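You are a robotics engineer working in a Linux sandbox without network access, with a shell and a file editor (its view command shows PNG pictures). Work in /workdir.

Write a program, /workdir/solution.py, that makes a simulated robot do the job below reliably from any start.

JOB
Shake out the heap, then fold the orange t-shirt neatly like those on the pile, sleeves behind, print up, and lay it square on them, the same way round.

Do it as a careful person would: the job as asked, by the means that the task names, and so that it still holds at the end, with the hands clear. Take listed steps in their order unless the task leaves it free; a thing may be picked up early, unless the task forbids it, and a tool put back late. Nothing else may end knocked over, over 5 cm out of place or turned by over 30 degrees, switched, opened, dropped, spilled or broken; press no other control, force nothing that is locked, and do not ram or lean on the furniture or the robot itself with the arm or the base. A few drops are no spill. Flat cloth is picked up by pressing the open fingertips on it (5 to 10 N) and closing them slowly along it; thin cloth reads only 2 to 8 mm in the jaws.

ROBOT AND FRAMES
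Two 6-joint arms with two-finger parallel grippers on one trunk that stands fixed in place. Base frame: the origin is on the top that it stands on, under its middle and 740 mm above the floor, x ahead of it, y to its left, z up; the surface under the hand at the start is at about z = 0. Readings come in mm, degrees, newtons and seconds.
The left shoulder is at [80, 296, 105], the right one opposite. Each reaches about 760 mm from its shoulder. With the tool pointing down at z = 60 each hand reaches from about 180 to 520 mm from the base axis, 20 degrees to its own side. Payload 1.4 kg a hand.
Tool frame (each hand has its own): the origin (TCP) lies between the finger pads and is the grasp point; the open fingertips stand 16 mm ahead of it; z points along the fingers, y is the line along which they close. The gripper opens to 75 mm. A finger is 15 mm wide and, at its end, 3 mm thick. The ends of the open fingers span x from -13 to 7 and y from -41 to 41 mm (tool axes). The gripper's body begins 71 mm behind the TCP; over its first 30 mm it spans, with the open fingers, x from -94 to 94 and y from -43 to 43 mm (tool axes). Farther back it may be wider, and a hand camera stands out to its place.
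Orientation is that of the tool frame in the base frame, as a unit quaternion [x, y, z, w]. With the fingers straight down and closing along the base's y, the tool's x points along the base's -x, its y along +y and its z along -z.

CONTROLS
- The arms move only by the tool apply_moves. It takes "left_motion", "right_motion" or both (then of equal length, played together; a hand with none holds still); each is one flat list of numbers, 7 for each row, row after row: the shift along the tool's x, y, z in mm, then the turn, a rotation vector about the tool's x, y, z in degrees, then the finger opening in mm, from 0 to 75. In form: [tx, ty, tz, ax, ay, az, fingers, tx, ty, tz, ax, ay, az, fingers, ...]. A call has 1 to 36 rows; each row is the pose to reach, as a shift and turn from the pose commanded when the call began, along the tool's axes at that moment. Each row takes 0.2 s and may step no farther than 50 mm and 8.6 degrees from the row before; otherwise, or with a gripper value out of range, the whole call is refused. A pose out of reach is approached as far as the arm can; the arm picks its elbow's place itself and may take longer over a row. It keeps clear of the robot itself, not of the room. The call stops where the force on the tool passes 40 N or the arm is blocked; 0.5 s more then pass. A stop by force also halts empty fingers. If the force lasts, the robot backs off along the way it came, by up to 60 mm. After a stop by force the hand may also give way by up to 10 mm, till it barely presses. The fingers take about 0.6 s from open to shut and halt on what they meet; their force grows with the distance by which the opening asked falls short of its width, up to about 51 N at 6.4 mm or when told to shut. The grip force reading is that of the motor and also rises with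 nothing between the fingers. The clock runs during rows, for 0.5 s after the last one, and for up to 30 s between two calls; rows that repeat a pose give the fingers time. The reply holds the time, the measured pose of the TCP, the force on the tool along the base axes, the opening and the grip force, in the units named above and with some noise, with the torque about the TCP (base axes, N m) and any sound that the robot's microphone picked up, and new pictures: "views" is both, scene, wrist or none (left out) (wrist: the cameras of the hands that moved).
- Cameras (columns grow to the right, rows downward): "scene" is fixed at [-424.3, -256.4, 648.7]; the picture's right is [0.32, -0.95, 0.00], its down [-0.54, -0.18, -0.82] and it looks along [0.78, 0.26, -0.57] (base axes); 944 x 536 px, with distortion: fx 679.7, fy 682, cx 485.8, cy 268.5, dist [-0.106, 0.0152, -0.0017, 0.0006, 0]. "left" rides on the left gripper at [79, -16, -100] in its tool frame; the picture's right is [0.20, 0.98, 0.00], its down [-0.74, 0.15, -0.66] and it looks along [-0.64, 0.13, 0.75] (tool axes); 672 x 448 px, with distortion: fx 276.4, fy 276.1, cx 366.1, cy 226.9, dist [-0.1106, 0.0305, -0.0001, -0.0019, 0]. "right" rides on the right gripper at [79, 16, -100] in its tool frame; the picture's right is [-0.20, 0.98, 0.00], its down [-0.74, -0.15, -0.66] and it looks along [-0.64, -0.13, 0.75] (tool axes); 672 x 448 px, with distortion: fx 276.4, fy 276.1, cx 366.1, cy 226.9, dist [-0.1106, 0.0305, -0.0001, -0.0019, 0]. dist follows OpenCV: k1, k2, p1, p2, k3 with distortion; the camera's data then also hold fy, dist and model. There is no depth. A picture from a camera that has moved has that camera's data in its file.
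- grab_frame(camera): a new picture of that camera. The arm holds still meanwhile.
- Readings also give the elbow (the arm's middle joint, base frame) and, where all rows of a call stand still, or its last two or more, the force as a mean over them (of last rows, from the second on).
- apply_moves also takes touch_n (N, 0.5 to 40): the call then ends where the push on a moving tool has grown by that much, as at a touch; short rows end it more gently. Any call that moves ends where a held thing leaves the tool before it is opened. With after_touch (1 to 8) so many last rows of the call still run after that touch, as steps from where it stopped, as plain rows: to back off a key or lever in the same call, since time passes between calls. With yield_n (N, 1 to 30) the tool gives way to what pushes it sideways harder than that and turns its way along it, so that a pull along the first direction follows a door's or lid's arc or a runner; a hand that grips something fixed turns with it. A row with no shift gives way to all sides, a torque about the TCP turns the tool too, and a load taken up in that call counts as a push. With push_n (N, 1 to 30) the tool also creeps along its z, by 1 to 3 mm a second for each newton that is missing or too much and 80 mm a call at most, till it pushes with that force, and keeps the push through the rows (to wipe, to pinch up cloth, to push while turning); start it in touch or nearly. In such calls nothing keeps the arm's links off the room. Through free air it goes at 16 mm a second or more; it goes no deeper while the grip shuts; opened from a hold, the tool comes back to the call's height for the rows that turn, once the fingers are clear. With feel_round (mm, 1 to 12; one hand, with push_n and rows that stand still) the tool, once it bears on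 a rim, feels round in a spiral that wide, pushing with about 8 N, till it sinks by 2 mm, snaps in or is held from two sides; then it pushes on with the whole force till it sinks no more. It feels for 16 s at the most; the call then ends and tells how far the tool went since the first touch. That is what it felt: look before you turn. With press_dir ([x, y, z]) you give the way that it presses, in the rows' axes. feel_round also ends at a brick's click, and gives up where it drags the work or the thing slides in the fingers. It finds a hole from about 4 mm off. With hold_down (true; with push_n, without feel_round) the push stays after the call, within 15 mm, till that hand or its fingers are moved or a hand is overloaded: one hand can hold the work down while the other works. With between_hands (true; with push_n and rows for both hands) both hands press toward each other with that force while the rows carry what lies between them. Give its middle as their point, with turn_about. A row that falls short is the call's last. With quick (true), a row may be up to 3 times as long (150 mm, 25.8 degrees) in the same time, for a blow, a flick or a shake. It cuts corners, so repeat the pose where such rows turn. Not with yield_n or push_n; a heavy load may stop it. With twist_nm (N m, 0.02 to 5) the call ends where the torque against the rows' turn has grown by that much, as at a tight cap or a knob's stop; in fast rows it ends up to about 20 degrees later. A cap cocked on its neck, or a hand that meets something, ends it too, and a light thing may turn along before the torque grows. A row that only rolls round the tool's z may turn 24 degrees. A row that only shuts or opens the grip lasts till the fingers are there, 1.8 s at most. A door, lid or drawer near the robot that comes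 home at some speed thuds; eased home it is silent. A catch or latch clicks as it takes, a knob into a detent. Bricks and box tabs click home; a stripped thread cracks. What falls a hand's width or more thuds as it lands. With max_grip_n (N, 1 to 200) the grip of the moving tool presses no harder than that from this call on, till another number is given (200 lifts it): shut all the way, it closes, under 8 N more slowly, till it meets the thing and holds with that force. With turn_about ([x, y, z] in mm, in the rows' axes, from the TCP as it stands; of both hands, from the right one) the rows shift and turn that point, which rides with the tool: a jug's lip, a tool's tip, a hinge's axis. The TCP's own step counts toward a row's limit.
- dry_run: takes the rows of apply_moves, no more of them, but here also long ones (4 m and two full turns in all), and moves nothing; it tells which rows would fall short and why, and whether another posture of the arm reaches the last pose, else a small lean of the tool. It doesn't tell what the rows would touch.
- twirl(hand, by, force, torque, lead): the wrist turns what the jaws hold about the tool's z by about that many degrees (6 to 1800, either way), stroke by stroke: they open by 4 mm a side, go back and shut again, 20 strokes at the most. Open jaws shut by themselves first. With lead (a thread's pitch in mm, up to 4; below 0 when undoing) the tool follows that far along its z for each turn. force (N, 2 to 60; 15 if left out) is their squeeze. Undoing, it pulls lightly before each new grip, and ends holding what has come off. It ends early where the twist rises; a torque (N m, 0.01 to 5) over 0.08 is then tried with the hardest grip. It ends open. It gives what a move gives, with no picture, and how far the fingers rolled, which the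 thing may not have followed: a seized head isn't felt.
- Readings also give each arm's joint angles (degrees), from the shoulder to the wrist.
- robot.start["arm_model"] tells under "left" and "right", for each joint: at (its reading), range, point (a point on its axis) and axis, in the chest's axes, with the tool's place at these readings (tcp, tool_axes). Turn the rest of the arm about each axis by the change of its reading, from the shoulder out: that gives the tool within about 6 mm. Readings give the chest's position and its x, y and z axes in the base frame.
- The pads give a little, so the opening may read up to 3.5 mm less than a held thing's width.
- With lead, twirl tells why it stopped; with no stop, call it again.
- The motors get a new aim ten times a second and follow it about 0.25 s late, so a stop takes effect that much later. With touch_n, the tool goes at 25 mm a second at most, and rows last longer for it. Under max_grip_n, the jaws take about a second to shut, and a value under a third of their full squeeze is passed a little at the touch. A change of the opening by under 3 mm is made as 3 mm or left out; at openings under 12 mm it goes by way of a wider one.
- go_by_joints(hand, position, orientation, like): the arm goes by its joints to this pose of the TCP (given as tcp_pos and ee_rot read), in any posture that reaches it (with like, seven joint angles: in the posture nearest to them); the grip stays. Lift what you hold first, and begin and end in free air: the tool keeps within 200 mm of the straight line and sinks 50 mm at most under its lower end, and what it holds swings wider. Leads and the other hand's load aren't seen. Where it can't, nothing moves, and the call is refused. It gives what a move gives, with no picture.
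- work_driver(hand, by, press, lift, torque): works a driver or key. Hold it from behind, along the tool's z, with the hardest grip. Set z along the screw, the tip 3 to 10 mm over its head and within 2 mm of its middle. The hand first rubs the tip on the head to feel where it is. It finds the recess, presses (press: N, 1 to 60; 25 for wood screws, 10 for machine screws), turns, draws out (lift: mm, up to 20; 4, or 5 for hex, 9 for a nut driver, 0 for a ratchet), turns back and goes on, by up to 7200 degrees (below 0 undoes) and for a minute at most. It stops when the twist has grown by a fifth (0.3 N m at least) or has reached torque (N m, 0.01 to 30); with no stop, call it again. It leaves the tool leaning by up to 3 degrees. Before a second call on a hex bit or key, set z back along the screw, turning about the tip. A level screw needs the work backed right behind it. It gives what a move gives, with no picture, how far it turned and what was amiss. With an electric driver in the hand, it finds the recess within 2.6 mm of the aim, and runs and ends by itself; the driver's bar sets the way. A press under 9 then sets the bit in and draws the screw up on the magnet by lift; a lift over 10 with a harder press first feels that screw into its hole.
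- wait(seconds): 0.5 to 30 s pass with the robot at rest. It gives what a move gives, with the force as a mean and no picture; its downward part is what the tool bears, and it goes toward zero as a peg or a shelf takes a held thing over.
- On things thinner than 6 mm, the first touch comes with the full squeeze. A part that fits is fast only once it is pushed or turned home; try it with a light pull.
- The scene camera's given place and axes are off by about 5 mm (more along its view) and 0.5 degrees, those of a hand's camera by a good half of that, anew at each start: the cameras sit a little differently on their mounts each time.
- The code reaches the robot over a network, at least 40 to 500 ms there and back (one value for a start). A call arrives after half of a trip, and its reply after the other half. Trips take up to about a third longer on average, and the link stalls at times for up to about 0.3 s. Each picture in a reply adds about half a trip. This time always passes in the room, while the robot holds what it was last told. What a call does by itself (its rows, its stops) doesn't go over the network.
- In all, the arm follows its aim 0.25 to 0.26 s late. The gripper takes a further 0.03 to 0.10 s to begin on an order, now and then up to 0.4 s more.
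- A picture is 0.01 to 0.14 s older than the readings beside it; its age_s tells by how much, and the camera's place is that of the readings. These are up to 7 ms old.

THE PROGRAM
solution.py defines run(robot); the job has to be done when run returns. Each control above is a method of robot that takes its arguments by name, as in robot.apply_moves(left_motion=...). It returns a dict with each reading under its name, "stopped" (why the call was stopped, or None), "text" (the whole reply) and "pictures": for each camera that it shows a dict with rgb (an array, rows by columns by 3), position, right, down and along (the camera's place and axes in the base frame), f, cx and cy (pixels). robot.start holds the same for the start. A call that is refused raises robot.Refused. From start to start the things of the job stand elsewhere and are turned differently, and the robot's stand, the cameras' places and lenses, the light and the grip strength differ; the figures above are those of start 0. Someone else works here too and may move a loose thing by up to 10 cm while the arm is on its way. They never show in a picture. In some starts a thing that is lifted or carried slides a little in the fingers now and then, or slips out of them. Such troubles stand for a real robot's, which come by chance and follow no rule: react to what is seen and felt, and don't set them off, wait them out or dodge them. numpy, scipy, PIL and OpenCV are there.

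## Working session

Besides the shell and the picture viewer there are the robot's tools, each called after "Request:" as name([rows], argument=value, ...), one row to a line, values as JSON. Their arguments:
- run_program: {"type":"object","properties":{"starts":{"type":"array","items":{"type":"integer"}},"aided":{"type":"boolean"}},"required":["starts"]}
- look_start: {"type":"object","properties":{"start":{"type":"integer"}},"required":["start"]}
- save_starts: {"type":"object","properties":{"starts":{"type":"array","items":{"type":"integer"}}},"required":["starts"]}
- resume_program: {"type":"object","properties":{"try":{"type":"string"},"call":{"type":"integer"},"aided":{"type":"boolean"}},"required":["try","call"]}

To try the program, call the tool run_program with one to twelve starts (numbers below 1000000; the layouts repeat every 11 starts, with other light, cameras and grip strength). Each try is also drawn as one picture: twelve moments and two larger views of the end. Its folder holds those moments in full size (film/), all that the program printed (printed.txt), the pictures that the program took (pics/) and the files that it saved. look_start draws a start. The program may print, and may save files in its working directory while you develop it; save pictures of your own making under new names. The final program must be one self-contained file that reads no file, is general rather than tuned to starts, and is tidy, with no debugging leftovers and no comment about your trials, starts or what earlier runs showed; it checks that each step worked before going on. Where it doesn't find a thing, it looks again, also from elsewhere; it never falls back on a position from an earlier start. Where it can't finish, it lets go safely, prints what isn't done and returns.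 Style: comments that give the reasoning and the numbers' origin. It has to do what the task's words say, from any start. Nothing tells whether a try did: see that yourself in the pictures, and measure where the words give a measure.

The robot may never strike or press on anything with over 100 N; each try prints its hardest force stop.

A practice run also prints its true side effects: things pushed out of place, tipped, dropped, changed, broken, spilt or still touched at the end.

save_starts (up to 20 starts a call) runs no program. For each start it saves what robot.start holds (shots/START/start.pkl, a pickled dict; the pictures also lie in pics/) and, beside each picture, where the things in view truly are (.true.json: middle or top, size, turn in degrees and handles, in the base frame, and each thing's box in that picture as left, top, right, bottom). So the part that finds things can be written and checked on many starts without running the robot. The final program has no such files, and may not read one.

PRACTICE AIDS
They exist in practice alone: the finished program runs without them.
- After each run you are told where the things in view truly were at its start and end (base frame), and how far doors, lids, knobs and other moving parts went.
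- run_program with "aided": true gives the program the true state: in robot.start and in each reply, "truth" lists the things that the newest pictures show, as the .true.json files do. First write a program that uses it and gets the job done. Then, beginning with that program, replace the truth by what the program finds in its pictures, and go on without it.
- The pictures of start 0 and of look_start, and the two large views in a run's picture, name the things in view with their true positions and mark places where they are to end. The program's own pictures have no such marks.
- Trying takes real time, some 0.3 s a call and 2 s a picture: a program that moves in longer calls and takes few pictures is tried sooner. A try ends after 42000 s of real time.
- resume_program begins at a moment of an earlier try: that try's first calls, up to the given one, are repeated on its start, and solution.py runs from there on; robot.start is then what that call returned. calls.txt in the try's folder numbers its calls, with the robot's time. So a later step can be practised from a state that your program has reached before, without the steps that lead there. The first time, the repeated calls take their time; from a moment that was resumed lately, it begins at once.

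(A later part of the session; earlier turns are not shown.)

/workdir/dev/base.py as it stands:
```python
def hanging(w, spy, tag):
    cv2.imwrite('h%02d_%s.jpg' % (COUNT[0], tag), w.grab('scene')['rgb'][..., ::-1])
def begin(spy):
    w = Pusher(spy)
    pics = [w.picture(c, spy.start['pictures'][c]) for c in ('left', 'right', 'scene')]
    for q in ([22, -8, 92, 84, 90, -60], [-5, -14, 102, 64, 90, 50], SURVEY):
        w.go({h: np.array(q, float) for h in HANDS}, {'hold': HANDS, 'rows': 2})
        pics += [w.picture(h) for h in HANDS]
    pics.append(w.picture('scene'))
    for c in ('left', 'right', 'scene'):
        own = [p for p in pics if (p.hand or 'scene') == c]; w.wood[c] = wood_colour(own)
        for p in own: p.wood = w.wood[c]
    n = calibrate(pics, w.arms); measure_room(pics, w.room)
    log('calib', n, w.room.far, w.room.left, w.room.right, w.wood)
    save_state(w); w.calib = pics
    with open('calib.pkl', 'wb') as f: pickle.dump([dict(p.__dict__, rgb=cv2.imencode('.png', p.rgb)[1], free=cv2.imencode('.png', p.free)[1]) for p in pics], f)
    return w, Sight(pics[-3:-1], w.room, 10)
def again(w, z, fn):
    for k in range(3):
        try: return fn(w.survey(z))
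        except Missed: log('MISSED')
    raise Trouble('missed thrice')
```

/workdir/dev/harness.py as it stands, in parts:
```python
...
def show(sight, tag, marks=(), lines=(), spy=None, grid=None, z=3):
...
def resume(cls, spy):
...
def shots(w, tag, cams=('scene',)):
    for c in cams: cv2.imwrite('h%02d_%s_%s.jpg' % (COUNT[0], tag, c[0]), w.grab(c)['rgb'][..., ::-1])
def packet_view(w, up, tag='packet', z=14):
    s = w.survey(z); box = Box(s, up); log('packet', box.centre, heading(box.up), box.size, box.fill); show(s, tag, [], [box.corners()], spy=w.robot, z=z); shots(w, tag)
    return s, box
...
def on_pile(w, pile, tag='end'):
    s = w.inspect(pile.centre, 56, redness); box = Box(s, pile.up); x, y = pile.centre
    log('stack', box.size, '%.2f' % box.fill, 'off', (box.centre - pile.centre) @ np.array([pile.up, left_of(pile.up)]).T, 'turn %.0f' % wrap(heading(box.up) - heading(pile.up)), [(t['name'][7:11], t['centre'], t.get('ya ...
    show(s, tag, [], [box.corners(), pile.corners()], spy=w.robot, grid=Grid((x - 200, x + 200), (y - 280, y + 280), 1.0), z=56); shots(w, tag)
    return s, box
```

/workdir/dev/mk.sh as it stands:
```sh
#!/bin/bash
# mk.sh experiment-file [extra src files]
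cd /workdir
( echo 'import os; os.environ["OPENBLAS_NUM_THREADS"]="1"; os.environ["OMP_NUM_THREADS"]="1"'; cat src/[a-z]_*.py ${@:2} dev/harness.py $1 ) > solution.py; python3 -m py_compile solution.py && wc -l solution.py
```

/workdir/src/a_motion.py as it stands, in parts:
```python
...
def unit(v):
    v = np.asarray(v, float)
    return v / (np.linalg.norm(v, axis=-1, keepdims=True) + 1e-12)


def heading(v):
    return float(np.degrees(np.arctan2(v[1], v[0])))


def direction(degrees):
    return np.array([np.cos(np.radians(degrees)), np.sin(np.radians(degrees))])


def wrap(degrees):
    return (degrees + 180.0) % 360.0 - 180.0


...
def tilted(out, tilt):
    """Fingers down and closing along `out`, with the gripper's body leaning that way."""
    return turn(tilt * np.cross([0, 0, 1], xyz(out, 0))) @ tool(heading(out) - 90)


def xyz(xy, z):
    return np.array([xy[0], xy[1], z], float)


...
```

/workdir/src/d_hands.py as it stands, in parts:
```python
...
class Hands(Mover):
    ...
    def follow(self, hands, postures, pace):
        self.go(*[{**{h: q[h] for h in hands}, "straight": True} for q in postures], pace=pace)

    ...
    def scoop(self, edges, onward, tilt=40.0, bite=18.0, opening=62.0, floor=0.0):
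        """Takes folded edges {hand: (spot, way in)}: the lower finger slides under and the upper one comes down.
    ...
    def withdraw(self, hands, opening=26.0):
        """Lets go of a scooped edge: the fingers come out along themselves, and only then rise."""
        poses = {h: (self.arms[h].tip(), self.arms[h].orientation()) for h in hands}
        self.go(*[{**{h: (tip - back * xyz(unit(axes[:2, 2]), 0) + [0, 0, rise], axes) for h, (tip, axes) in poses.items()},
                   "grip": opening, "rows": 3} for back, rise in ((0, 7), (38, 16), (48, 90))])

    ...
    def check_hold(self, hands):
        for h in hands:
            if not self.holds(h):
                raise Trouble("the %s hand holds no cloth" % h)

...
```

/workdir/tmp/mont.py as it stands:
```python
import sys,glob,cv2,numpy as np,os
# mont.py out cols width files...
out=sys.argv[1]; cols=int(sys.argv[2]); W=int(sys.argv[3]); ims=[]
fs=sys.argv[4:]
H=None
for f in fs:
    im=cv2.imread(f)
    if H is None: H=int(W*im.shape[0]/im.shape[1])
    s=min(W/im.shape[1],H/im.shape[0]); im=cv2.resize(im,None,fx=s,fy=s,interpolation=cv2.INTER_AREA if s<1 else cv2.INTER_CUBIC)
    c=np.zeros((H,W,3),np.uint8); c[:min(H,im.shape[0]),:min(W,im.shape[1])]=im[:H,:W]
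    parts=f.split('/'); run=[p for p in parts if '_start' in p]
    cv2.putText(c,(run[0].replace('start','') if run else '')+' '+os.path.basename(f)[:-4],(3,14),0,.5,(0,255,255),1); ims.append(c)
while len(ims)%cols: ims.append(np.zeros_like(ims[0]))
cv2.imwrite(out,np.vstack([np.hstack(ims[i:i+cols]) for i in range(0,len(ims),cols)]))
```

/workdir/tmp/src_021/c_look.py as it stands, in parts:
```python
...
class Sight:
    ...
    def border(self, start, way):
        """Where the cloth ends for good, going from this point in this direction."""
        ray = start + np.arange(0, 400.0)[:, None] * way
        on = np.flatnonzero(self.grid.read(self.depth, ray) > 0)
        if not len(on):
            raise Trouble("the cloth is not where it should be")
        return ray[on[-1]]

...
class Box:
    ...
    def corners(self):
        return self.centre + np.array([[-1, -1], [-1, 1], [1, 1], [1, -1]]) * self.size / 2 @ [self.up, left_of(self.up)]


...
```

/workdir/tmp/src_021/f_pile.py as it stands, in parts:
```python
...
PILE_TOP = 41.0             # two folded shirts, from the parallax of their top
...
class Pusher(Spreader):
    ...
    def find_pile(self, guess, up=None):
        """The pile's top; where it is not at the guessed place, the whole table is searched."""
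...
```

```bash
cd /workdir; for d in runs/018_*; do echo "== $d"; grep -v '^#.*truth' $d/log.txt | grep -E 'pile|push|Trouble|force|block|reach' | cut -c1-230 | head -24; done
```

```text
== runs/018_start0
  view 1 pile call 18 area 28068 unseen 10
pile [ 169.9 -510.9] -22 [180.2 164.7] 0.95 [('blue', [179.0, -508.0], -22.0), ('grey', [178.0, -517.0], -25.0)]
  push plan [ 90.  110.  -16.2] [ 90.  120.   26.4] 3.2 13
  push right 43 expect [ 224.8 -416.   -38.2]
  view 2 pile call 29 area 27440 unseen 12
pile [ 223.4 -414.1] -33 [178.4 163.6] 0.94 [('blue', [231.0, -413.0], -33.0), ('grey', [226.0, -419.0], -36.0)]
  push plan [90.  50.   7.3] [90.  70.  15.4] 2.3 4
  push right 0 expect [ 248.  -370.6  -25.8]
  view 3 pile call 40 area 27288 unseen 14
pile [ 248.6 -369. ] -22 [178.4 162.6] 0.94 [('blue', [256.0, -368.0], -21.0), ('grey', [255.0, -377.0], -24.0)]
  push plan [90.  60.  13.2] None 1.5 1
  push right 0 expect [ 264.3 -311.2   -8.6]
  view 4 pile call 51 area 27208 unseen 9
pile [ 263.8 -311. ] -4 [177.7 162.6] 0.94 [('blue', [270.0, -309.0], -4.0), ('grey', [275.0, -315.0], -6.0)]
  push plan [270.  220.  -21.3] [180.   40.    2.9] 2.7 2
  push right 0 expect [ 209.9 -523.   -24.9]
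  view 5 pile call 62 area 27744 unseen 0
pile [ 216.1 -524.1] -26 [178.5 164.6] 0.94 [('blue', [224.0, -520.0], -26.0), ('grey', [221.0, -529.0], -27.0)]
  push plan [180.   50.    3.7] None 1.4 1
  push right 42 expect [ 170.5 -503.7  -22.3]
  view 6 pile call 73 area 27640 unseen 2
pile [ 159.6 -495.9] -21 [178.4 163.7] 0.95 [('blue', [167.0, -495.0], -21.0), ('grey', [165.0, -503.0], -23.0)]
  push plan [270.  10.   0.] None 3.4 19
  push right 0 expect [ 155.9 -505.3  -21.3]
== runs/018_start1
  view 1 pile call 18 area 27832 unseen 2
pile [ 223.3 -126.9] -2 [180.  163.4] 0.95 [('blue', [228.0, -123.0], -2.0), ('grey', [233.0, -130.0], -4.0)]
  push plan [ 0.  70.  -5.1] [270. 170.   0.] 1.9 4
  push right 7 expect [ 293.  -132.5   -7.1]
  view 2 pile call 30 area 28176 unseen 7
pile [ 288.7 -134. ] -6 [180.4 165.4] 0.94 [('blue', [293.0, -131.0], -7.0), ('grey', [293.0, -136.0], -8.0)]
  push plan [270. 170.   0.] None 1.3 1
  push left 0 expect [ 270.5 -303.    -6.1]
  view 3 pile call 41 area 27144 unseen 4
pile [ 266.3 -296.1] -8 [177.  162.3] 0.94 [('blue', [273.0, -294.0], -9.0), ('grey', [274.0, -298.0], -9.0)]
  push plan [270.  190.   21.3] [ 90.  360.  -10.7] 4.1 2
  push right 0 expect [ 274.6 -484.8   13.2]
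#47 apply 36 rows t=98.1 wall=260 stopped in row 27 (right hand): the arm was blocked (forearm on something outside); the commanded pose is now the measured one | l [233. 306. 243.] F[-0.  1. -0.] o75.0 g0 | r [ 291. -342.  187.] 
#50 apply 15 rows t=101.7 wall=269 stopped in row 5 (right hand): the arm was blocked (forearm on something outside); the commanded pose is now the measured one | l [233. 306. 243.] F[ 1.  1. -0.] o75.0 g0 | r [ 269. -339.  187.] 
    locate = lambda p: pose_of(w.find_pile(p[:2], direction(p[2])))
  File "solution.py", line 1197, in find_pile
    raise Trouble("the pile is not to be seen")
<run_path>.Trouble: the pile is not to be seen
== runs/018_start10
  view 1 pile call 19 area 27624 unseen 0
pile [  73.7 -514.7] 15 [179.3 164.2] 0.94 [('blue', [80.0, -512.0], 14.0), ('grey', [87.0, -513.0], 12.0)]
  push plan [  0.  200.  -10.7] [ 90.  170.  -10.7] 2.5 2
  push right 1 expect [ 270.5 -481.2    4.3]
  view 2 pile call 30 area 28460 unseen 7
pile [ 267.5 -484.5] 7 [181.6 165.9] 0.94 [('blue', [272.0, -479.0], 7.0), ('grey', [275.0, -482.0], 5.0)]
  push plan [90.  50.  -7.3] [ 90.  120.   -8.8] 1.9 2
  push right 6 expect [ 264.3 -434.7   -0. ]
  view 3 pile call 41 area 27736 unseen 5
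pile [ 260.9 -432.8] 4 [179.5 163.5] 0.95 [('blue', [266.0, -429.0], 4.0), ('grey', [269.0, -434.0], 2.0)]
  push plan [ 90.  50. -11.] [90. 70.  0.] 1.8 5
  push right 0 expect [ 262.3 -382.9   -7. ]
  view 4 pile call 52 area 27652 unseen 10
pile [ 256.9 -377.4] -2 [179.  163.6] 0.94 [('blue', [261.0, -375.0], -2.0), ('grey', [264.0, -381.0], -4.0)]
  push plan [90.  70.  -5.1] None 1.6 6
  push right 0 expect [ 262.5 -307.6   -7.2]
  view 5 pile call 63 area 27404 unseen 12
pile [ 254.2 -303.1] -3 [179.5 162.3] 0.94 [('blue', [261.0, -301.0], -3.0), ('grey', [263.0, -307.0], -5.0)]
  push plan [270. 120.   0.] [ 90.  110.   -8.1] 3.2 16
  push right 0 expect [ 247.6 -422.9   -3.2]
  view 6 pile call 74 area 27536 unseen 12
pile [ 249.1 -416.9] -4 [180.3 161.3] 0.95 [('blue', [254.0, -415.0], -4.0), ('grey', [255.0, -422.0], -5.0)]
  push plan [ 90.   70.  -10.3] [90.  40.   5.9] 1.9 10
  push right 0 expect [ 260.4 -347.9  -14.5]
== runs/018_start2
  view 1 pile call 18 area 27664 unseen 0
pile [ 128.2 -519. ] 14 [179.7 162.9] 0.95 [('blue', [134.0, -521.0], 14.0), ('grey', [141.0, -522.0], 11.0)]
  push plan [  0.  140.  -10.3] [ 90.  190.  -10.7] 2.4 2
  push right 0 expect [ 266.4 -497.5    3.7]
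  view 2 pile call 29 area 27876 unseen 0
pile [ 259.3 -500.4] 7 [179.6 164.2] 0.95 [('blue', [265.0, -500.0], 6.0), ('grey', [270.0, -503.0], 4.0)]
  push plan [ 90.   60.  -13.2] [ 90. 130.   0.] 1.9 5
  push right 63 expect [ 259.2 -440.5   -6.5]
  view 3 pile call 40 area 27112 unseen 0
pile [ 257.  -432.9] -3 [177.6 161.5] 0.95 [('blue', [263.0, -436.0], -2.0), ('grey', [266.0, -443.0], -4.0)]
  push plan [ 90.  120.   -8.8] None 1.4 1
  push right 2 expect [ 271.5 -313.9  -11.3]
  view 4 pile call 51 area 26508 unseen 6
pile [ 266.2 -308.6] -7 [176.7 159.3] 0.94 [('blue', [273.0, -313.0], -7.0), ('grey', [274.0, -319.0], -9.0)]
  push plan [270.  230.  -10.7] [180. 100.  22.] 8.2 2
  push right 0 expect [ 215.9 -532.7  -18. ]
  view 5 pile call 62 area 27980 unseen 0
pile [ 222.6 -531.7] -19 [180.6 164. ] 0.94 [('blue', [229.0, -533.0], -18.0), ('grey', [227.0, -540.0], -20.0)]
  push plan [270.   10.    2.2] [180. 100.  22.] 7.6 2
  push right 0 expect [ 219.5 -541.2  -16.8]
  view 6 pile call 73 area 27948 unseen 0
pile [ 220.2 -539.8] -18 [180.3 164.2] 0.94 [('blue', [227.0, -540.0], -18.0), ('grey', [225.0, -547.0], -18.0)]
  push plan [180.  140.   20.6] [ 0. 50. 11.] 2.7 2
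  push right 86 expect [  82.1 -521.6    2.8]
== runs/018_start26
  view 1 pile call 18 area 28852 unseen 0
pile [ 206.  -504.4] 21 [183.2 166.5] 0.95 [('blue', [214.0, -496.0], 21.0), ('grey', [221.0, -496.0], 18.0)]
  push plan [  0.   70.  -15.4] [ 90.  180.  -10.7] 2.5 2
  push right 0 expect [ 273.9 -488.3    5.6]
  view 2 pile call 29 area 28152 unseen 2
pile [ 266.1 -495.3] 8 [179.3 165.8] 0.95 [('blue', [273.0, -487.0], 8.0)]
  push plan [90.  40.  -5.9] [ 90.  150.  -10.7] 2.0 4
  push right 13 expect [ 262.8 -455.4    1.7]
  view 3 pile call 40 area 27940 unseen 6
pile [ 264.  -455.6] 7 [179.8 164.2] 0.95 [('blue', [271.0, -449.0], 6.0)]
  push plan [90.  30.  -6.6] [ 90.  120.   -8.8] 1.9 2
  push right 2 expect [ 262.3 -425.7    0.1]
  view 4 pile call 51 area 28024 unseen 10
pile [ 257.9 -425.8] 4 [178.9 165.6] 0.95 [('blue', [265.0, -419.0], 3.0)]
  push plan [ 90.   60.  -13.2] [90. 60.  0.] 1.9 6
  push right 0 expect [ 260.6 -366.    -9.1]
  view 5 pile call 62 area 28164 unseen 12
pile [ 261.3 -364.7] -4 [180.4 165.2] 0.95 [('blue', [268.0, -359.0], -5.0), ('grey', [271.0, -366.0], -6.0)]
  push plan [90.  60.  -4.4] None 1.2 1
  push right 0 expect [ 267.9 -305.1   -8.5]
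  view 6 pile call 73 area 27620 unseen 9
pile [ 269.5 -303.6] -5 [178.8 163.8] 0.94 [('blue', [275.0, -300.0], -4.0), ('grey', [278.0, -306.0], -6.0)]
  push plan [270.   90.  -19.8] [270.  130.   28.6] 20.6 56
  push right 0 expect [ 247.1 -390.4  -24.4]
== runs/018_start3
  view 1 pile call 19 area 27304 unseen 15
pile [ 107.9 -507.9] -10 [175.8 164.5] 0.94 [('blue', [114.0, -507.0], -9.0)]
  push plan [  0.  150.   10.7] [ 90.  210.  -10.7] 2.5 5
  push right 1 expect [ 257.2 -520.1    0.7]
  view 2 pile call 30 area 28112 unseen 1
pile [ 251.6 -523.6] 2 [180.6 164.7] 0.95 [('blue', [256.0, -519.0], 3.0)]
  push plan [ 90.  210.  -10.7] None 1.9 1
  push right 87 expect [ 265.  -314.3   -9. ]
  view 3 pile call 41 area 27808 unseen 11
pile [ 262.7 -313.5] -4 [180.2 163.8] 0.94 [('blue', [268.0, -311.0], -5.0), ('grey', [271.0, -317.0], -6.0)]
  push plan [270.  230.  -21.3] [180.  100.   14.7] 3.0 2
  push right 0 expect [ 204.8 -534.7  -25.3]
  view 4 pile call 52 area 28544 unseen 0
pile [ 210.7 -531.3] -26 [181.9 165.9] 0.95 [('blue', [215.0, -528.0], -26.0), ('grey', [210.0, -537.0], -28.0)]
  push plan [270.   10.    1.5] [180.  100.   14.7] 1.9 2
  push right 0 expect [ 206.3 -540.3  -24.9]
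  view 5 pile call 63 area 28428 unseen 0
pile [ 209.1 -532.7] -27 [181.  165.7] 0.95 [('blue', [214.0, -530.0], -27.0)]
  push plan [270.   10.    1.5] [180.  100.   14.7] 1.9 2
  push right 0 expect [ 204.7 -541.7  -25.4]
  view 6 pile call 74 area 28480 unseen 0
pile [ 206.4 -535.9] -27 [181.8 165.8] 0.94 [('blue', [211.0, -533.0], -27.0)]
  push plan [180.   40.    8.8] [180.   60.    8.8] 1.9 2
  push right 14 expect [ 169.6 -520.3  -18.6]
== runs/018_start4
#23 apply 10 rows t=48.8 wall=114  | l [201. 243. 188.] F[-0. -1.  1.] o74.9 g0 | r [ 232. -306.  241.] F[-0. -2. -1.] o74.9 g0 left hand out of reach, approached as far as the arm can
#26 apply 1 rows t=51.7 wall=121  | l [201. 246. 187.] F[ 0. -1. -0.] o74.9 g0 | r [ 232. -306.  241.] F[ 1. -1. -0.] o74.9 g0 left hand out of reach, approached as far as the arm can
#29 apply 1 rows t=54.6 wall=127  | l [200. 247. 187.] F[-0. -1.  1.] o74.9 g0 | r [ 232. -306.  241.] F[ 0. -1. -0.] o74.9 g0 left hand out of reach, approached as far as the arm can
    box = w.find_pile(guess); home = pose_of(box); half = box.size / 2 + 4
  File "solution.py", line 1197, in find_pile
    raise Trouble("the pile is not to be seen")
<run_path>.Trouble: the pile is not to be seen
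== runs/018_start5
  view 1 pile call 18 area 27540 unseen 2
pile [ 212.6 -486.1] 2 [178.9 162.6] 0.95 [('blue', [220.0, -482.0], 2.0), ('grey', [227.0, -488.0], 0.0)]
  push plan [ 0.  40.  -8.8] [ 90. 180.   0.] 1.9 2
  push right 2 expect [ 252.6 -487.7   -6.8]
  view 2 pile call 29 area 27312 unseen 2
pile [ 240.9 -493. ] -7 [177.  163.4] 0.94 [('blue', [247.0, -490.0], -7.0), ('grey', [247.0, -495.0], -7.0)]
  push plan [ 0.  10.  -0.7] [ 90. 190.   0.] 1.8 2
  push right 5 expect [ 250.8 -494.3   -7.5]
  view 3 pile call 40 area 27616 unseen 2
pile [ 248.7 -496.3] -9 [178.3 164.1] 0.94 [('blue', [255.0, -492.0], -8.0), ('grey', [255.0, -498.0], -8.0)]
  push plan [ 90. 190.   0.] None 1.1 1
  push right 14 expect [ 277.  -308.4   -8.5]
  view 4 pile call 51 area 27300 unseen 0
pile [ 278.2 -309.9] -7 [177.2 162.9] 0.95 [('blue', [282.0, -307.0], -7.0), ('grey', [282.0, -311.0], -7.0)]
  push plan [270.   90.  -19.8] [270. 100.  22.] 7.0 15
  push right 4 expect [ 252.8 -395.7  -26.4]
  view 5 pile call 62 area 27504 unseen 0
pile [ 256.1 -400.3] -28 [178.  163.5] 0.94 [('blue', [262.0, -398.0], -29.0), ('grey', [256.0, -403.0], -29.0)]
  push plan [270.  130.   19.1] [90.  40.   8.8] 2.8 5
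  push right 15 expect [ 214.3 -522.8   -9.3]
  view 6 pile call 73 area 27544 unseen 0
pile [ 206.2 -524.7] -13 [178.3 163.5] 0.94 [('blue', [213.0, -521.0], -13.0), ('grey', [212.0, -524.0], -12.0)]
  push plan [90.  60.  13.2] [270.   20.    1.5] 1.6 2
  push right 102 expect [ 213.1 -465.2   -0.1]
== runs/018_start6
  view 1 pile call 18 area 27384 unseen 0
pile [ 147.8 -510. ] -1 [177.4 163.7] 0.94 [('blue', [151.0, -509.0], -1.0)]
  push plan [  0. 100.   0.] [ 90.  200.  -10.7] 2.6 6
  push right 0 expect [ 247.8 -511.7   -1. ]
  view 2 pile call 29 area 27664 unseen 0
pile [ 241.3 -515.6] 1 [178.6 164. ] 0.94 [('blue', [243.0, -514.0], 1.0)]
  push plan [ 90.  50. -11.] [ 90. 160.   0.] 2.0 6
  push right 116 expect [ 245.2 -465.8  -10. ]
  view 3 pile call 40 area 27508 unseen 2
pile [ 244.4 -464.7] -5 [177.5 164.1] 0.94 [('blue', [246.0, -464.0], -5.0), ('grey', [248.0, -471.0], -8.0)]
  push plan [ 0.  10.  -2.2] [ 90. 160.   0.] 1.7 2
  push right 61 expect [ 254.4 -465.7   -7.2]
  view 4 pile call 51 area 27476 unseen 0
pile [ 254.7 -465.8] -6 [178.2 163.2] 0.94 [('blue', [256.0, -465.0], -7.0), ('grey', [254.0, -471.0], -8.0)]
  push plan [ 90. 160.   0.] None 1.2 1
  push right 8 expect [ 272.  -306.7   -6.2]
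  view 5 pile call 62 area 27192 unseen 6
pile [ 272.6 -306.1] -4 [177.8 162.2] 0.94 [('blue', [275.0, -307.0], -5.0), ('grey', [273.0, -312.0], -5.0)]
  push plan [270.  240.  -21.3] [180.   70.   15.4] 6.5 2
  push right 0 expect [ 211.3 -536.7  -25.6]
  view 6 pile call 73 area 27552 unseen 0
pile [ 214.2 -532.6] -27 [178.2 163.6] 0.94 [('blue', [217.0, -533.0], -28.0)]
  push plan [180.   90.   19.8] [ 0.  20.   4.4] 2.0 2
  push right 25 expect [ 128.4 -507.    -6.7]
== runs/018_start7
  view 1 pile call 18 area 27960 unseen 0
pile [ 123.5 -518.9] 6 [179.7 164.7] 0.94 [('blue', [131.0, -514.0], 6.0), ('grey', [138.0, -518.0], 3.0)]
  push plan [  0.  110.  -16.2] [ 90. 220.   0.] 2.6 2
  push right 2 expect [ 233.  -522.9  -10.2]
  view 2 pile call 29 area 27940 unseen 0
pile [ 228.1 -523.5] -8 [180.  164.1] 0.95 [('blue', [234.0, -518.0], -9.0), ('grey', [235.0, -525.0], -10.0)]
  push plan [ 0.  10.  -1.5] [ 90. 220.   0.] 1.9 2
  push right 0 expect [ 237.9 -525.1   -9.6]
  view 3 pile call 40 area 27828 unseen 0
pile [ 228.1 -523. ] -9 [179.2 164.3] 0.95 [('blue', [234.0, -518.0], -9.0), ('grey', [235.0, -525.0], -10.0)]
  push plan [ 0.  20.   1.5] [ 90. 220.   0.] 1.9 2
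  push right 0 expect [ 247.9 -525.8   -7.2]
  view 4 pile call 51 area 27660 unseen 0
pile [ 237.7 -525.4] -9 [178.7 163.8] 0.94 [('blue', [244.0, -520.0], -10.0), ('grey', [243.0, -527.0], -10.0)]
  push plan [ 90. 220.   0.] None 1.2 1
  push right 105 expect [ 272.8 -308.2   -9.2]
  view 5 pile call 62 area 27452 unseen 3
pile [ 270.  -307.4] -6 [178.1 163.3] 0.94 [('blue', [275.0, -304.0], -7.0), ('grey', [275.0, -309.0], -8.0)]
  push plan [270.  250.  -10.7] [180.  100.   14.7] 8.6 2
  push right 0 expect [ 220.3 -552.   -16.8]
  view 6 pile call 73 area 27884 unseen 0
pile [ 217.9 -548.9] -20 [179.3 164.8] 0.94 [('blue', [225.0, -544.0], -19.0), ('grey', [219.0, -550.0], -19.0)]
  push plan [180.  160.   21.3] [ 0.  60.   4.4] 2.4 2
  push right 71 expect [  60.9 -523.5    1.5]
== runs/018_start8
  view 1 pile call 18 area 28236 unseen 0
pile [ 177.6 -507.5] 3 [181.3 164.7] 0.95 [('blue', [184.0, -505.0], 3.0), ('grey', [191.0, -511.0], 1.0)]
  push plan [  0.   70.  -10.3] [ 90. 200.   0.] 2.0 2
  push right 1 expect [ 247.4 -510.1   -7.3]
  view 2 pile call 29 area 27624 unseen 3
pile [ 233.4 -515.4] -7 [177.4 164.6] 0.95 [('blue', [240.0, -513.0], -7.0), ('grey', [239.0, -518.0], -9.0)]
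  push plan [ 0.  10.  -1.5] [ 90. 210.   0.] 1.8 2
  push right 0 expect [ 243.3 -516.8   -8.8]
  view 3 pile call 40 area 27424 unseen 0
pile [ 232.7 -515.1] -7 [176.9 164.1] 0.94 [('blue', [240.0, -513.0], -7.0), ('grey', [239.0, -518.0], -9.0)]
  push plan [ 0.  10.  -2.2] [ 90. 210.   0.] 1.8 2
  push right 0 expect [ 242.6 -516.5   -9. ]
#43 apply 2 rows t=80.2 wall=201 stopped in row 2 (right hand): the force on the tool passed its limit at 40 N (the readings are from after the stop); the commanded pose is now the measured one | r [ 121. -499.   16.] F[ 1. -1. -0
    raise Trouble("a move was cut short: " + why)
<run_path>.Trouble: a move was cut short: stopped in row 2 (right hand): the force on the tool passed its limit at 40 N (the readings are from after the stop); the commanded pose is now the measured one
== runs/018_start9
  view 1 pile call 18 area 28520 unseen 13
pile [ 211.6 -467.9] -5 [181.9 165.7] 0.95 [('blue', [219.0, -471.0], -5.0), ('grey', [223.0, -478.0], -8.0)]
  push plan [270.   80.  -17.6] [ 90.  230.   10.7] 5.2 20
  push right 0 expect [ 192.5 -545.2  -22.6]
  view 2 pile call 30 area 28584 unseen 0
pile [ 196.  -543.6] -23 [181.7 166.6] 0.94 [('blue', [204.0, -546.0], -23.0), ('grey', [204.0, -554.0], -25.0)]
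  push plan [ 90. 120.   0.] [ 90.  120.   17.6] 2.7 4
  push right 97 expect [ 242.2 -432.9  -22.6]
  view 3 pile call 41 area 27808 unseen 6
pile [ 238.4 -426.8] -19 [179.4 164.1] 0.95 [('blue', [246.0, -431.0], -18.0), ('grey', [246.0, -439.0], -20.0)]
  push plan [90. 60.  0.] [90. 50. 11.] 2.5 3
  push right 0 expect [ 257.6 -370.   -18.6]
  view 4 pile call 52 area 27536 unseen 9
pile [ 257.1 -367.3] -14 [180.4 162. ] 0.94 [('blue', [265.0, -372.0], -14.0), ('grey', [267.0, -379.0], -16.0)]
  push plan [90.  50.   7.3] None 1.6 1
  push right 0 expect [ 265.8 -318.    -6.3]
  view 5 pile call 63 area 27884 unseen 9
pile [ 267. -316.] -2 [180.5 163.7] 0.94 [('blue', [274.0, -318.0], -2.0), ('grey', [280.0, -324.0], -4.0)]
  push plan [270. 100. -22.] [270.   60.   13.2] 6.4 14
  push right 0 expect [ 244.1 -412.7  -24.3]
  view 6 pile call 74 area 27708 unseen 0
pile [ 250.6 -410.9] -25 [179.5 163.5] 0.94 [('blue', [258.0, -415.0], -25.0), ('grey', [256.0, -424.0], -27.0)]
  push plan [270.  140.   10.3] [90.  70.  10.3] 2.4 2
  push right 6 expect [ 202.4 -542.1  -15. ]
```

```bash
cd /workdir; grep -n "^def \|^class " dev/e14.py dev/e15.py; sed -n '/^def experiment/,$p' dev/e14.py; sed -n '/^def experiment/,$p' dev/e15.py; for r in 019 020 021 022 023 024 025; do echo == $r; ls runs/${r}_start5 | tr '\n' ' '; echo; done; cat runs/024_start5/log.txt | cut -c1-200 | tail -45
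```

```text
dev/e14.py:2:class Strip:
dev/e14.py:15:def shots(w, spy, tag, cams=('scene',)):
dev/e14.py:17:def fold_over(w, travel, land, pitch, loft, cams=('scene',)):
dev/e14.py:27:def second_fold(w, s, spy, var):
dev/e14.py:36:def half_fold(w, s, spy, var):
dev/e14.py:43:def carry(w, s, spy, goal, goal_heading, top, var):
dev/e14.py:58:def experiment(spy):
dev/e15.py:2:def shots(w, tag, cams=('scene',)):
dev/e15.py:4:class Brace:
dev/e15.py:23:def pinch_at(w, grasps, opening=40.0, hover=60.0, turning=0.0, floor=0.0):
dev/e15.py:32:def double(w, flat, centre, B=92., bottom=172.):
dev/e15.py:44:class Doubled:
dev/e15.py:56:def fold_one(w, d, goal, goal_heading, floor, F=72.):
dev/e15.py:65:def fold_two(w, d, floor, F=72., lift=125., inward=130.):
dev/e15.py:71:def experiment(spy):
def experiment(spy):
    w = resume(Pusher, spy); var = ''
    w.lay_crosswise(Flat(w.survey()), 82)
    second_fold(w, w.survey(6), spy, var)
    half_fold(w, w.survey(8), spy, var)
    carry(w, w.survey(12), spy, np.array([275., -170]), -15, 0, var)
    s = w.survey(12); box = Box(s, direction(0)); log('packet', box.centre, heading(box.up), box.size, box.fill); show(s, 'end', [], [box.corners()], spy=spy, z=12); shots(w, spy, 'end')
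def experiment(spy):
    w = resume(Pusher, spy)
    u = double(w, Flat(w.survey()), np.array([255., 100]))
    fold_one(w, Doubled(w.survey(8), u), np.array([280., -170]), 0, 0)
    fold_two(w, Doubled(w.survey(10), direction(0)), 0)
    s = w.survey(14); box = Box(s, direction(0)); log('packet', box.centre, heading(box.up), box.size, box.fill); Doubled(s, direction(0)); show(s, 'end', [], [box.corners()], spy=spy, z=14); shots(w, 'end')
== 019
calls.txt film film.png h01_hang_l.jpg h01_hang_r.jpg h01_hang_s.jpg h01_touch_l.jpg h01_touch_r.jpg h01_touch_s.jpg log.txt pics printed.txt solution.py v01.pkl v01_strip.jpg v02.pkl v02_packet.jpg 
== 020
calls.txt film film.png h02_mid_s.jpg h03_down_l.jpg h03_down_r.jpg h03_mid_l.jpg h03_mid_r.jpg h03_mid_s.jpg h04_lift_l.jpg h04_lift_r.jpg h04_lift_s.jpg h04_over_l.jpg h04_over_r.jpg h04_over_s.jpg h05_end_s.jpg log.txt pics printed.txt solution.py v01.pkl v01_side82.jpg v02.pkl v02_fold1.jpg v03.pkl v03_strip.jpg v04.pkl v04_packet.jpg v05.pkl v05_end.jpg 
== 021
calls.txt film film.png h01_hang_s.jpg h02_lift_l.jpg h02_lift_r.jpg h02_lift_s.jpg h02_over_s.jpg h03_mid_l.jpg h03_mid_r.jpg h03_mid_s.jpg h04_end_s.jpg log.txt pics printed.txt solution.py v01.pkl v01_shoulders.jpg v02.pkl v02_doubled.jpg v03.pkl v03_one.jpg v04.pkl v04_end.jpg 
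== 022
calls.txt film film.png h03_down_l.jpg h03_down_r.jpg h03_down_s.jpg h03_mid_l.jpg h03_mid_r.jpg h03_mid_s.jpg h04_packet_s.jpg log.txt pics printed.txt solution.py v01.pkl v01_side98.jpg v02.pkl v02_fold1.jpg v03.pkl v03_strip.jpg v04.pkl v04_packet.jpg 
== 023
calls.txt film film.png h01_down_l.jpg h01_down_r.jpg h01_down_s.jpg h01_mid_l.jpg h01_mid_r.jpg h01_mid_s.jpg h02_packet_s.jpg log.txt pics printed.txt solution.py v01.pkl v01_strip.jpg v02.pkl v02_packet.jpg 
== 024
calls.txt film film.png h01_down_l.jpg h01_down_r.jpg h01_down_s.jpg h01_mid_l.jpg h01_mid_r.jpg h01_mid_s.jpg h02_packet_s.jpg h04_packet_s.jpg log.txt pics printed.txt solution.py v01.pkl v01_strip.jpg v02.pkl v02_packet.jpg v03.pkl v03_tow.jpg v04.pkl v04_packet.jpg v05.pkl v05_pile.jpg 
== 025
calls.txt film film.png h01_push.jpg h02_push.jpg h03_push.jpg h05_packet_s.jpg h06_down_l.jpg h06_down_r.jpg h06_down_s.jpg h06_grip_l.jpg h06_grip_r.jpg h06_grip_s.jpg h06_over_l.jpg h06_over_r.jpg h06_over_s.jpg h07_end_s.jpg log.txt pics printed.txt solution.py v01.pkl v01_pile.jpg v02.pkl v02_pile.jpg v03.pkl v03_pile.jpg v04.pkl v04_pile.jpg v05.pkl v05_packet.jpg v06.pkl v06_carry.jpg v07.pkl v07_end.jpg 
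  view 2 packet call 23 area 33084 unseen 0
#24   truth {'top_z': 47.0, 'own_corners': [[273.0, 199.0, 10.0], [330.0, 189.0, 5.0], [282.0, 138.0, 14.0], [270.0, 83.0, 26.0]], 'lies_open': 0.28, 'neck': [302.0, 219.0, 8.0]}
  view 3 tow call 24 area 33084 unseen 0
course 39.06586902934944
  plan [11, 9, 0, 0, 0, 0, 0, 15]
#25 apply 14 rows t=197.3 wall=282  | l [232. 305. 242.] F[-0. -1.  1.] o59.5 g0 | r [312.  33. 124.] F[-0.  0.  0.] o59.0 g0
#26 apply 1 rows t=198.3 wall=283  | r [313.  36. 101.] F[ 0. -0.  1.] o59.0 g0
#27 apply 4 rows t=199.9 wall=287  | r [314.  37.  39.] F[ 1. -1.  6.] o58.8 g0
level {'right': np.float64(5.714069935007036)}
#28 apply 4 rows t=201.5 wall=294  | r [313.  54.  39.] F[-1. -2.  2.] o59.0 g0
#29 apply 8 rows t=203.9 wall=328  | r [314.  49.  25.] F[1. 0. 2.] o4.0 g42
#30 apply 17 rows t=208.1 wall=401  | r [162.  68.  32.] F[1. 1. 0.] o4.0 g42
#31 apply 9 rows t=210.8 wall=422  | r [127.  29. 118.] F[-0. -0.  0.] o25.8 g0
#32 apply 14 rows t=215.0 wall=427  | l [260. 130. 314.] F[-0.  1.  0.] o75.0 g0 | r [ 259. -127.  314.] F[-1. -0. -0.] o74.8 g0
#33 wait 0 rows t=216.3 wall=430 
#34   truth {'top_z': 46.0, 'own_corners': [[267.0, 191.0, 10.0], [292.0, 139.0, 5.0], [225.0, 144.0, 15.0], [170.0, 116.0, 24.0]], 'lies_open': 0.28, 'neck': [297.0, 176.0, 5.0]}
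#35   truth {'top_z': 46.0, 'own_corners': [[267.0, 191.0, 10.0], [292.0, 139.0, 5.0], [225.0, 144.0, 15.0], [170.0, 116.0, 24.0]], 'lies_open': 0.28, 'neck': [297.0, 176.0, 5.0]}
packet [225.1 119.4] 40.0 [186.8 187.8] 0.9457234875611465
  view 4 packet call 35 area 33184 unseen 0
#36   truth {'top_z': 46.0, 'own_corners': [[267.0, 191.0, 10.0], [292.0, 139.0, 5.0], [225.0, 144.0, 15.0], [170.0, 116.0, 24.0]], 'lies_open': 0.28, 'neck': [297.0, 176.0, 5.0]}
#37 apply 15 rows t=222.3 wall=445  | l [232. 304. 242.] F[0. 0. 1.] o75.0 g0 | r [ 171. -475.  234.] F[ 0.  0. -0.] o74.8 g0
#38 wait 0 rows t=223.5 wall=447 
#39   truth {'top_z': 46.0, 'own_corners': [[267.0, 191.0, 10.0], [292.0, 139.0, 5.0], [225.0, 144.0, 15.0], [170.0, 116.0, 24.0]], 'lies_open': 0.28, 'neck': [297.0, 176.0, 5.0]}
#40 apply 2 rows t=225.2 wall=452  | l [232. 305. 242.] F[-0.  0.  0.] o75.0 g0 | r [ 156. -447.  229.] F[1. 1. 2.] o74.8 g0
#41 wait 0 rows t=226.4 wall=454 
#42   truth {'top_z': 46.0, 'own_corners': [[267.0, 191.0, 10.0], [292.0, 139.0, 5.0], [225.0, 144.0, 15.0], [170.0, 116.0, 24.0]], 'lies_open': 0.28, 'neck': [297.0, 176.0, 5.0]}
  view 5 pile call 42 area 27380 unseen 0
pile [ 212.5 -485.5] 2 [178.8 161.8] 0.95 [('blue', [220.0, -482.0], 2.0), ('grey', [227.0, -488.0], 0.0)]
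  push plan [ 0. 80.  0.] [ 90. 290.   0.] 2.2 2
  push right 0 expect [ 292.4 -482.7    2. ]
#43 apply 4 rows t=228.9 wall=459  | l [232. 305. 242.] F[-0.  1.  0.] o75.0 g0 | r [  78. -494.  125.] F[ 0. -0.  0.] o74.8 g0
#44 apply 6 rows t=230.8 wall=462  | r [  76. -495.   22.] F[-0.  0. -0.] o74.8 g0
#45 apply 8 rows t=233.3 wall=469  | r [ 173. -493.   22.] F[-1. -1. -0.] o74.8 g0
Traceback (most recent call last):
  File "solution.py", line 1561, in run
    try: experiment(Spy(robot))
         ~~~~~~~~~~^^^^^^^^^^^^
  File "solution.py", line 1584, in experiment
    w.slide(pose_of(pile[0]), np.array([100., 90]), np.array([285., -190, 5]), np.array([18., 30, 15]), locate, s.outline[::10])
    ~~~~~~~^^^^^^^^^^^^^^^^^^^^^^^^^^^^^^^^^^^^^^^^^^^^^^^^^^^^^^^^^^^^^^^^^^^^^^^^^^^^^^^^^^^^^^^^^^^^^^^^^^^^^^^^^^^^^^^^^^^^^
  File "solution.py", line 1347, in slide
    hanging(self, self.robot, 'push')
    ^^^^^^^
NameError: name 'hanging' is not defined
```

```bash
cd /workdir; cat > dev/e17.py <<'EOF'
def carry1(w, sight, packet, pile, floor=0.0, tilt=40.0, hang_tilt=30.0):
    h, up, bite = "right", packet.up, 18.0
    edge = sight.border(packet.centre, -up)
    start, hang = edge + bite * up, packet.size[0] - bite
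    end = pile.centre - (packet.size[0] / 2 - bite - 5) * pile.up
    turning = wrap(heading(pile.up) - heading(up))
    def pose(xy, z, share, t):
        return {h: (xyz(xy, z), tilted(-direction(heading(up) + share * turning), t), (0.4, 0.4, 0.6))}
    high, lifted, over = PILE_TOP + hang + 35, start + 0.4 * hang * up, end + (hang + 5) * pile.up
    path = [pose(start + 0.04 * hang * up, floor + 0.3 * hang, 0, tilt), pose(start + 0.22 * hang * up, floor + 0.72 * hang, 0, hang_tilt), pose(lifted, high, 0, hang_tilt)]
    n = int(np.linalg.norm(over - lifted) / 130) + 1
    for f in np.arange(1, n + 1) / n:
        xy = lifted + f * (over - lifted); base = w.arms[h].base
        xy = base + unit(xy - base) * max(np.linalg.norm(xy - base), min(260, np.linalg.norm(over - base)))
        path.append(pose(xy, high, f, hang_tilt))
    k = len(path)
    path += [pose(over - 12 * pile.up, high - 40, 1, hang_tilt), pose(end + 0.38 * hang * pile.up, PILE_TOP + 0.65 * hang, 1, hang_tilt),
             pose(end + 0.1 * hang * pile.up, PILE_TOP + 0.3 * hang, 1, tilt), pose(end, PILE_TOP + 8, 1, tilt)]
    show(sight, 'carry', [edge], [packet.corners()], spy=w.robot, z=14)
    postures = w.scoop({h: (edge, up)}, path, bite=bite, opening=58, floor=floor)
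    w.check_hold([h])
    w.follow([h], postures[:3], 0.45); shots(w, 'lift', ('scene', 'right'))
    w.follow([h], postures[3:k] + postures[k - 1:k] * 3, 0.5); shots(w, 'over', ('scene', 'right'))
    w.follow([h], postures[k:k + 2], 0.4); shots(w, 'touch', ('scene', 'right'))
    w.follow([h], postures[k + 2:], 0.4); shots(w, 'down', ('scene', 'right'))
    w.withdraw([h])
def experiment(spy):
    w = resume(Folder, spy)
    pile = w.find_pile(np.array([200., -500]))
    s, packet = packet_view(w, direction(90))
    carry1(w, s, packet, pile)
    on_pile(w, pile)
EOF
dev/mk.sh dev/e17.py dev/base.py; sed -n 78,90p runs/024_start5/calls.txt | cut -c1-150
```

```text
1629 solution.py
78 182.0 s grab_frame
79 182.4 s grab_frame
80 185.2 s apply_moves
81 190.1 s apply_moves
82 191.4 s wait
83 191.7 s grab_frame
84 192.1 s grab_frame
85 193.0 s grab_frame
86 197.3 s apply_moves
87 198.3 s apply_moves
88 199.9 s apply_moves
89 201.5 s apply_moves
90 203.9 s apply_moves
```

Request:
resume_program(try="024_start5", call=84, aided=true)

```text
start 5: the program ran to its end; ended at 253 s after 38 calls; force stops 0; side effects: none; picture: runs/026_start5/film.png
truly, at the start (base frame, mm): small orange t-shirt middle [169.0, -89.0, 22.0], its own corners (two of the hem, then the upper outer ends) [[147.0, -4.0, 2.0], [89.0, -75.0, 10.0], [89.0, -159.0, 15.0], [268.0, -50.0, 1.0]], the middle of its top edge [128.0, -191.0, 7.0], 24% lying open; folded blue t-shirt middle [220.0, -482.0, 30.0], turned -88.0 degrees; folded grey t-shirt middle [227.0, -488.0, 10.0], turned -90.0 degrees
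truly, at the end (base frame, mm): small orange t-shirt middle [213.0, -479.0, 58.0], its own corners (two of the hem, then the upper outer ends) [[304.0, -474.0, 42.0], [280.0, -545.0, 47.0], [256.0, -464.0, 72.0], [238.0, -435.0, 42.0]], the middle of its top edge [306.0, -480.0, 75.0], 28% lying open; folded blue t-shirt middle [220.0, -482.0, 30.0], turned -88.0 degrees; folded grey t-shirt middle [227.0, -488.0, 10.0], turned -90.0 degrees
```

```bash
cd /workdir; cut -c1-220 runs/026_start5/log.txt | grep -v truth; ls runs/026_start5; python3 tmp/mont.py tmp/m.jpg 3 620 runs/026_start5/h*_lift_s.jpg runs/026_start5/h*_over_s.jpg runs/026_start5/h*_touch_s.jpg runs/026_start5/h*_down_s.jpg runs/026_start5/h*_end_s.jpg runs/026_start5/v*_end.jpg
```

```text
#1 go_by 0 rows t=193.2 wall=248 
#2 go_by 0 rows t=194.2 wall=249 
#3 apply 15 rows t=198.1 wall=254  | l [233. 305. 242.] F[ 0. -0.  1.] o75.0 g0 | r [ 170. -475.  234.] F[ 0. -1.  0.] o75.0 g0
#4 wait 0 rows t=199.4 wall=257 
#6 apply 2 rows t=201.1 wall=261  | l [233. 305. 242.] F[1. 0. 0.] o75.0 g0 | r [ 160. -451.  234.] F[-0. -0.  1.] o75.0 g0
#7 wait 0 rows t=202.4 wall=264 
  view 1 pile call 8 area 27520 unseen 0
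pile [ 213.  -485.1] 0 [178.5 162.2] 0.95 [('blue', [220.0, -482.0], 2.0), ('grey', [227.0, -488.0], 0.0)]
#9 apply 15 rows t=207.0 wall=272  | l [260. 129. 314.] F[-1.  1. -0.] o75.0 g0 | r [ 261. -129.  314.] F[ 0. -1. -0.] o75.0 g0
#10 wait 0 rows t=208.2 wall=273 
packet [311.5 127.6] 93.0 [190.5 185.2] 0.9398529199615174
  view 2 packet call 12 area 33152 unseen 0
  view 3 carry call 13 area 33152 unseen 0
  plan [7, 6, 3, 2, 6, 0, 0, 0, 0, 0, 0, 0, 0, 0]
#14 apply 14 rows t=214.4 wall=286  | l [232. 306. 241.] F[ 1. -2.  2.] o58.5 g0 | r [310.  33. 124.] F[-2. -1. -1.] o59.0 g0
#15 apply 1 rows t=215.4 wall=287  | r [311.  34. 100.] F[ 1. -0.  0.] o59.0 g0
#16 apply 4 rows t=217.0 wall=289  | r [312.  35.  38.] F[-2. -3.  3.] o58.8 g0
level {'right': np.float64(5.5352563934170576)}
#17 apply 4 rows t=218.6 wall=295  | r [310.  57.  39.] F[-2. -2.  1.] o58.8 g0
#18 apply 8 rows t=221.0 wall=321  | r [312.  51.  25.] F[ 0. -0.  1.] o4.0 g42
#19 apply 15 rows t=224.9 wall=367  | r [308. 113. 260.] F[-2. -2. -2.] o4.0 g42
#22 apply 33 rows t=233.4 wall=459  | r [ 309. -488.  263.] F[-0. -1.  2.] o3.8 g41
#25 apply 10 rows t=237.0 wall=509  | r [ 194. -490.  167.] F[ 1. -0. -0.] o3.8 g41
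#28 apply 8 rows t=240.3 wall=563  | r [ 124. -486.   62.] F[ 1. -0.  2.] o3.8 g42
#31 apply 9 rows t=243.7 wall=614  | r [  77. -486.  148.] F[ 1.  1. -1.] o25.8 g0
#32 apply 13 rows t=247.6 wall=620  | l [232. 306. 241.] F[ 0. -0.  0.] o75.0 g0 | r [ 177. -458.  239.] F[-1. -1. -1.] o74.8 g0
#33 wait 0 rows t=248.9 wall=622 
#35 apply 2 rows t=250.6 wall=626  | l [232. 306. 241.] F[-0.  0.  0.] o75.0 g0 | r [ 159. -441.  238.] F[ 1. -1.  0.] o74.8 g0
#36 wait 0 rows t=251.9 wall=628 
stack [191.8 197.6] 0.83 off [-4.8 11.8] turn -2 [('rang', [213.0, -479.0, 58.0], None), ('blue', [220.0, -482.0, 30.0], -88.0), ('grey', [227.0, -488.0, 10.0], -90.0)]
  view 4 end call 37 area 31564 unseen 10
calls.txt
film
film.png
h02_packet_s.jpg
h03_down_r.jpg
h03_down_s.jpg
h03_lift_r.jpg
h03_lift_s.jpg
h03_over_r.jpg
h03_over_s.jpg
h03_touch_r.jpg
h03_touch_s.jpg
h04_end_s.jpg
log.txt
pics
printed.txt
solution.py
v01.pkl
v01_pile.jpg
v02.pkl
v02_packet.jpg
v03.pkl
v03_carry.jpg
v04.pkl
v04_end.jpg
```

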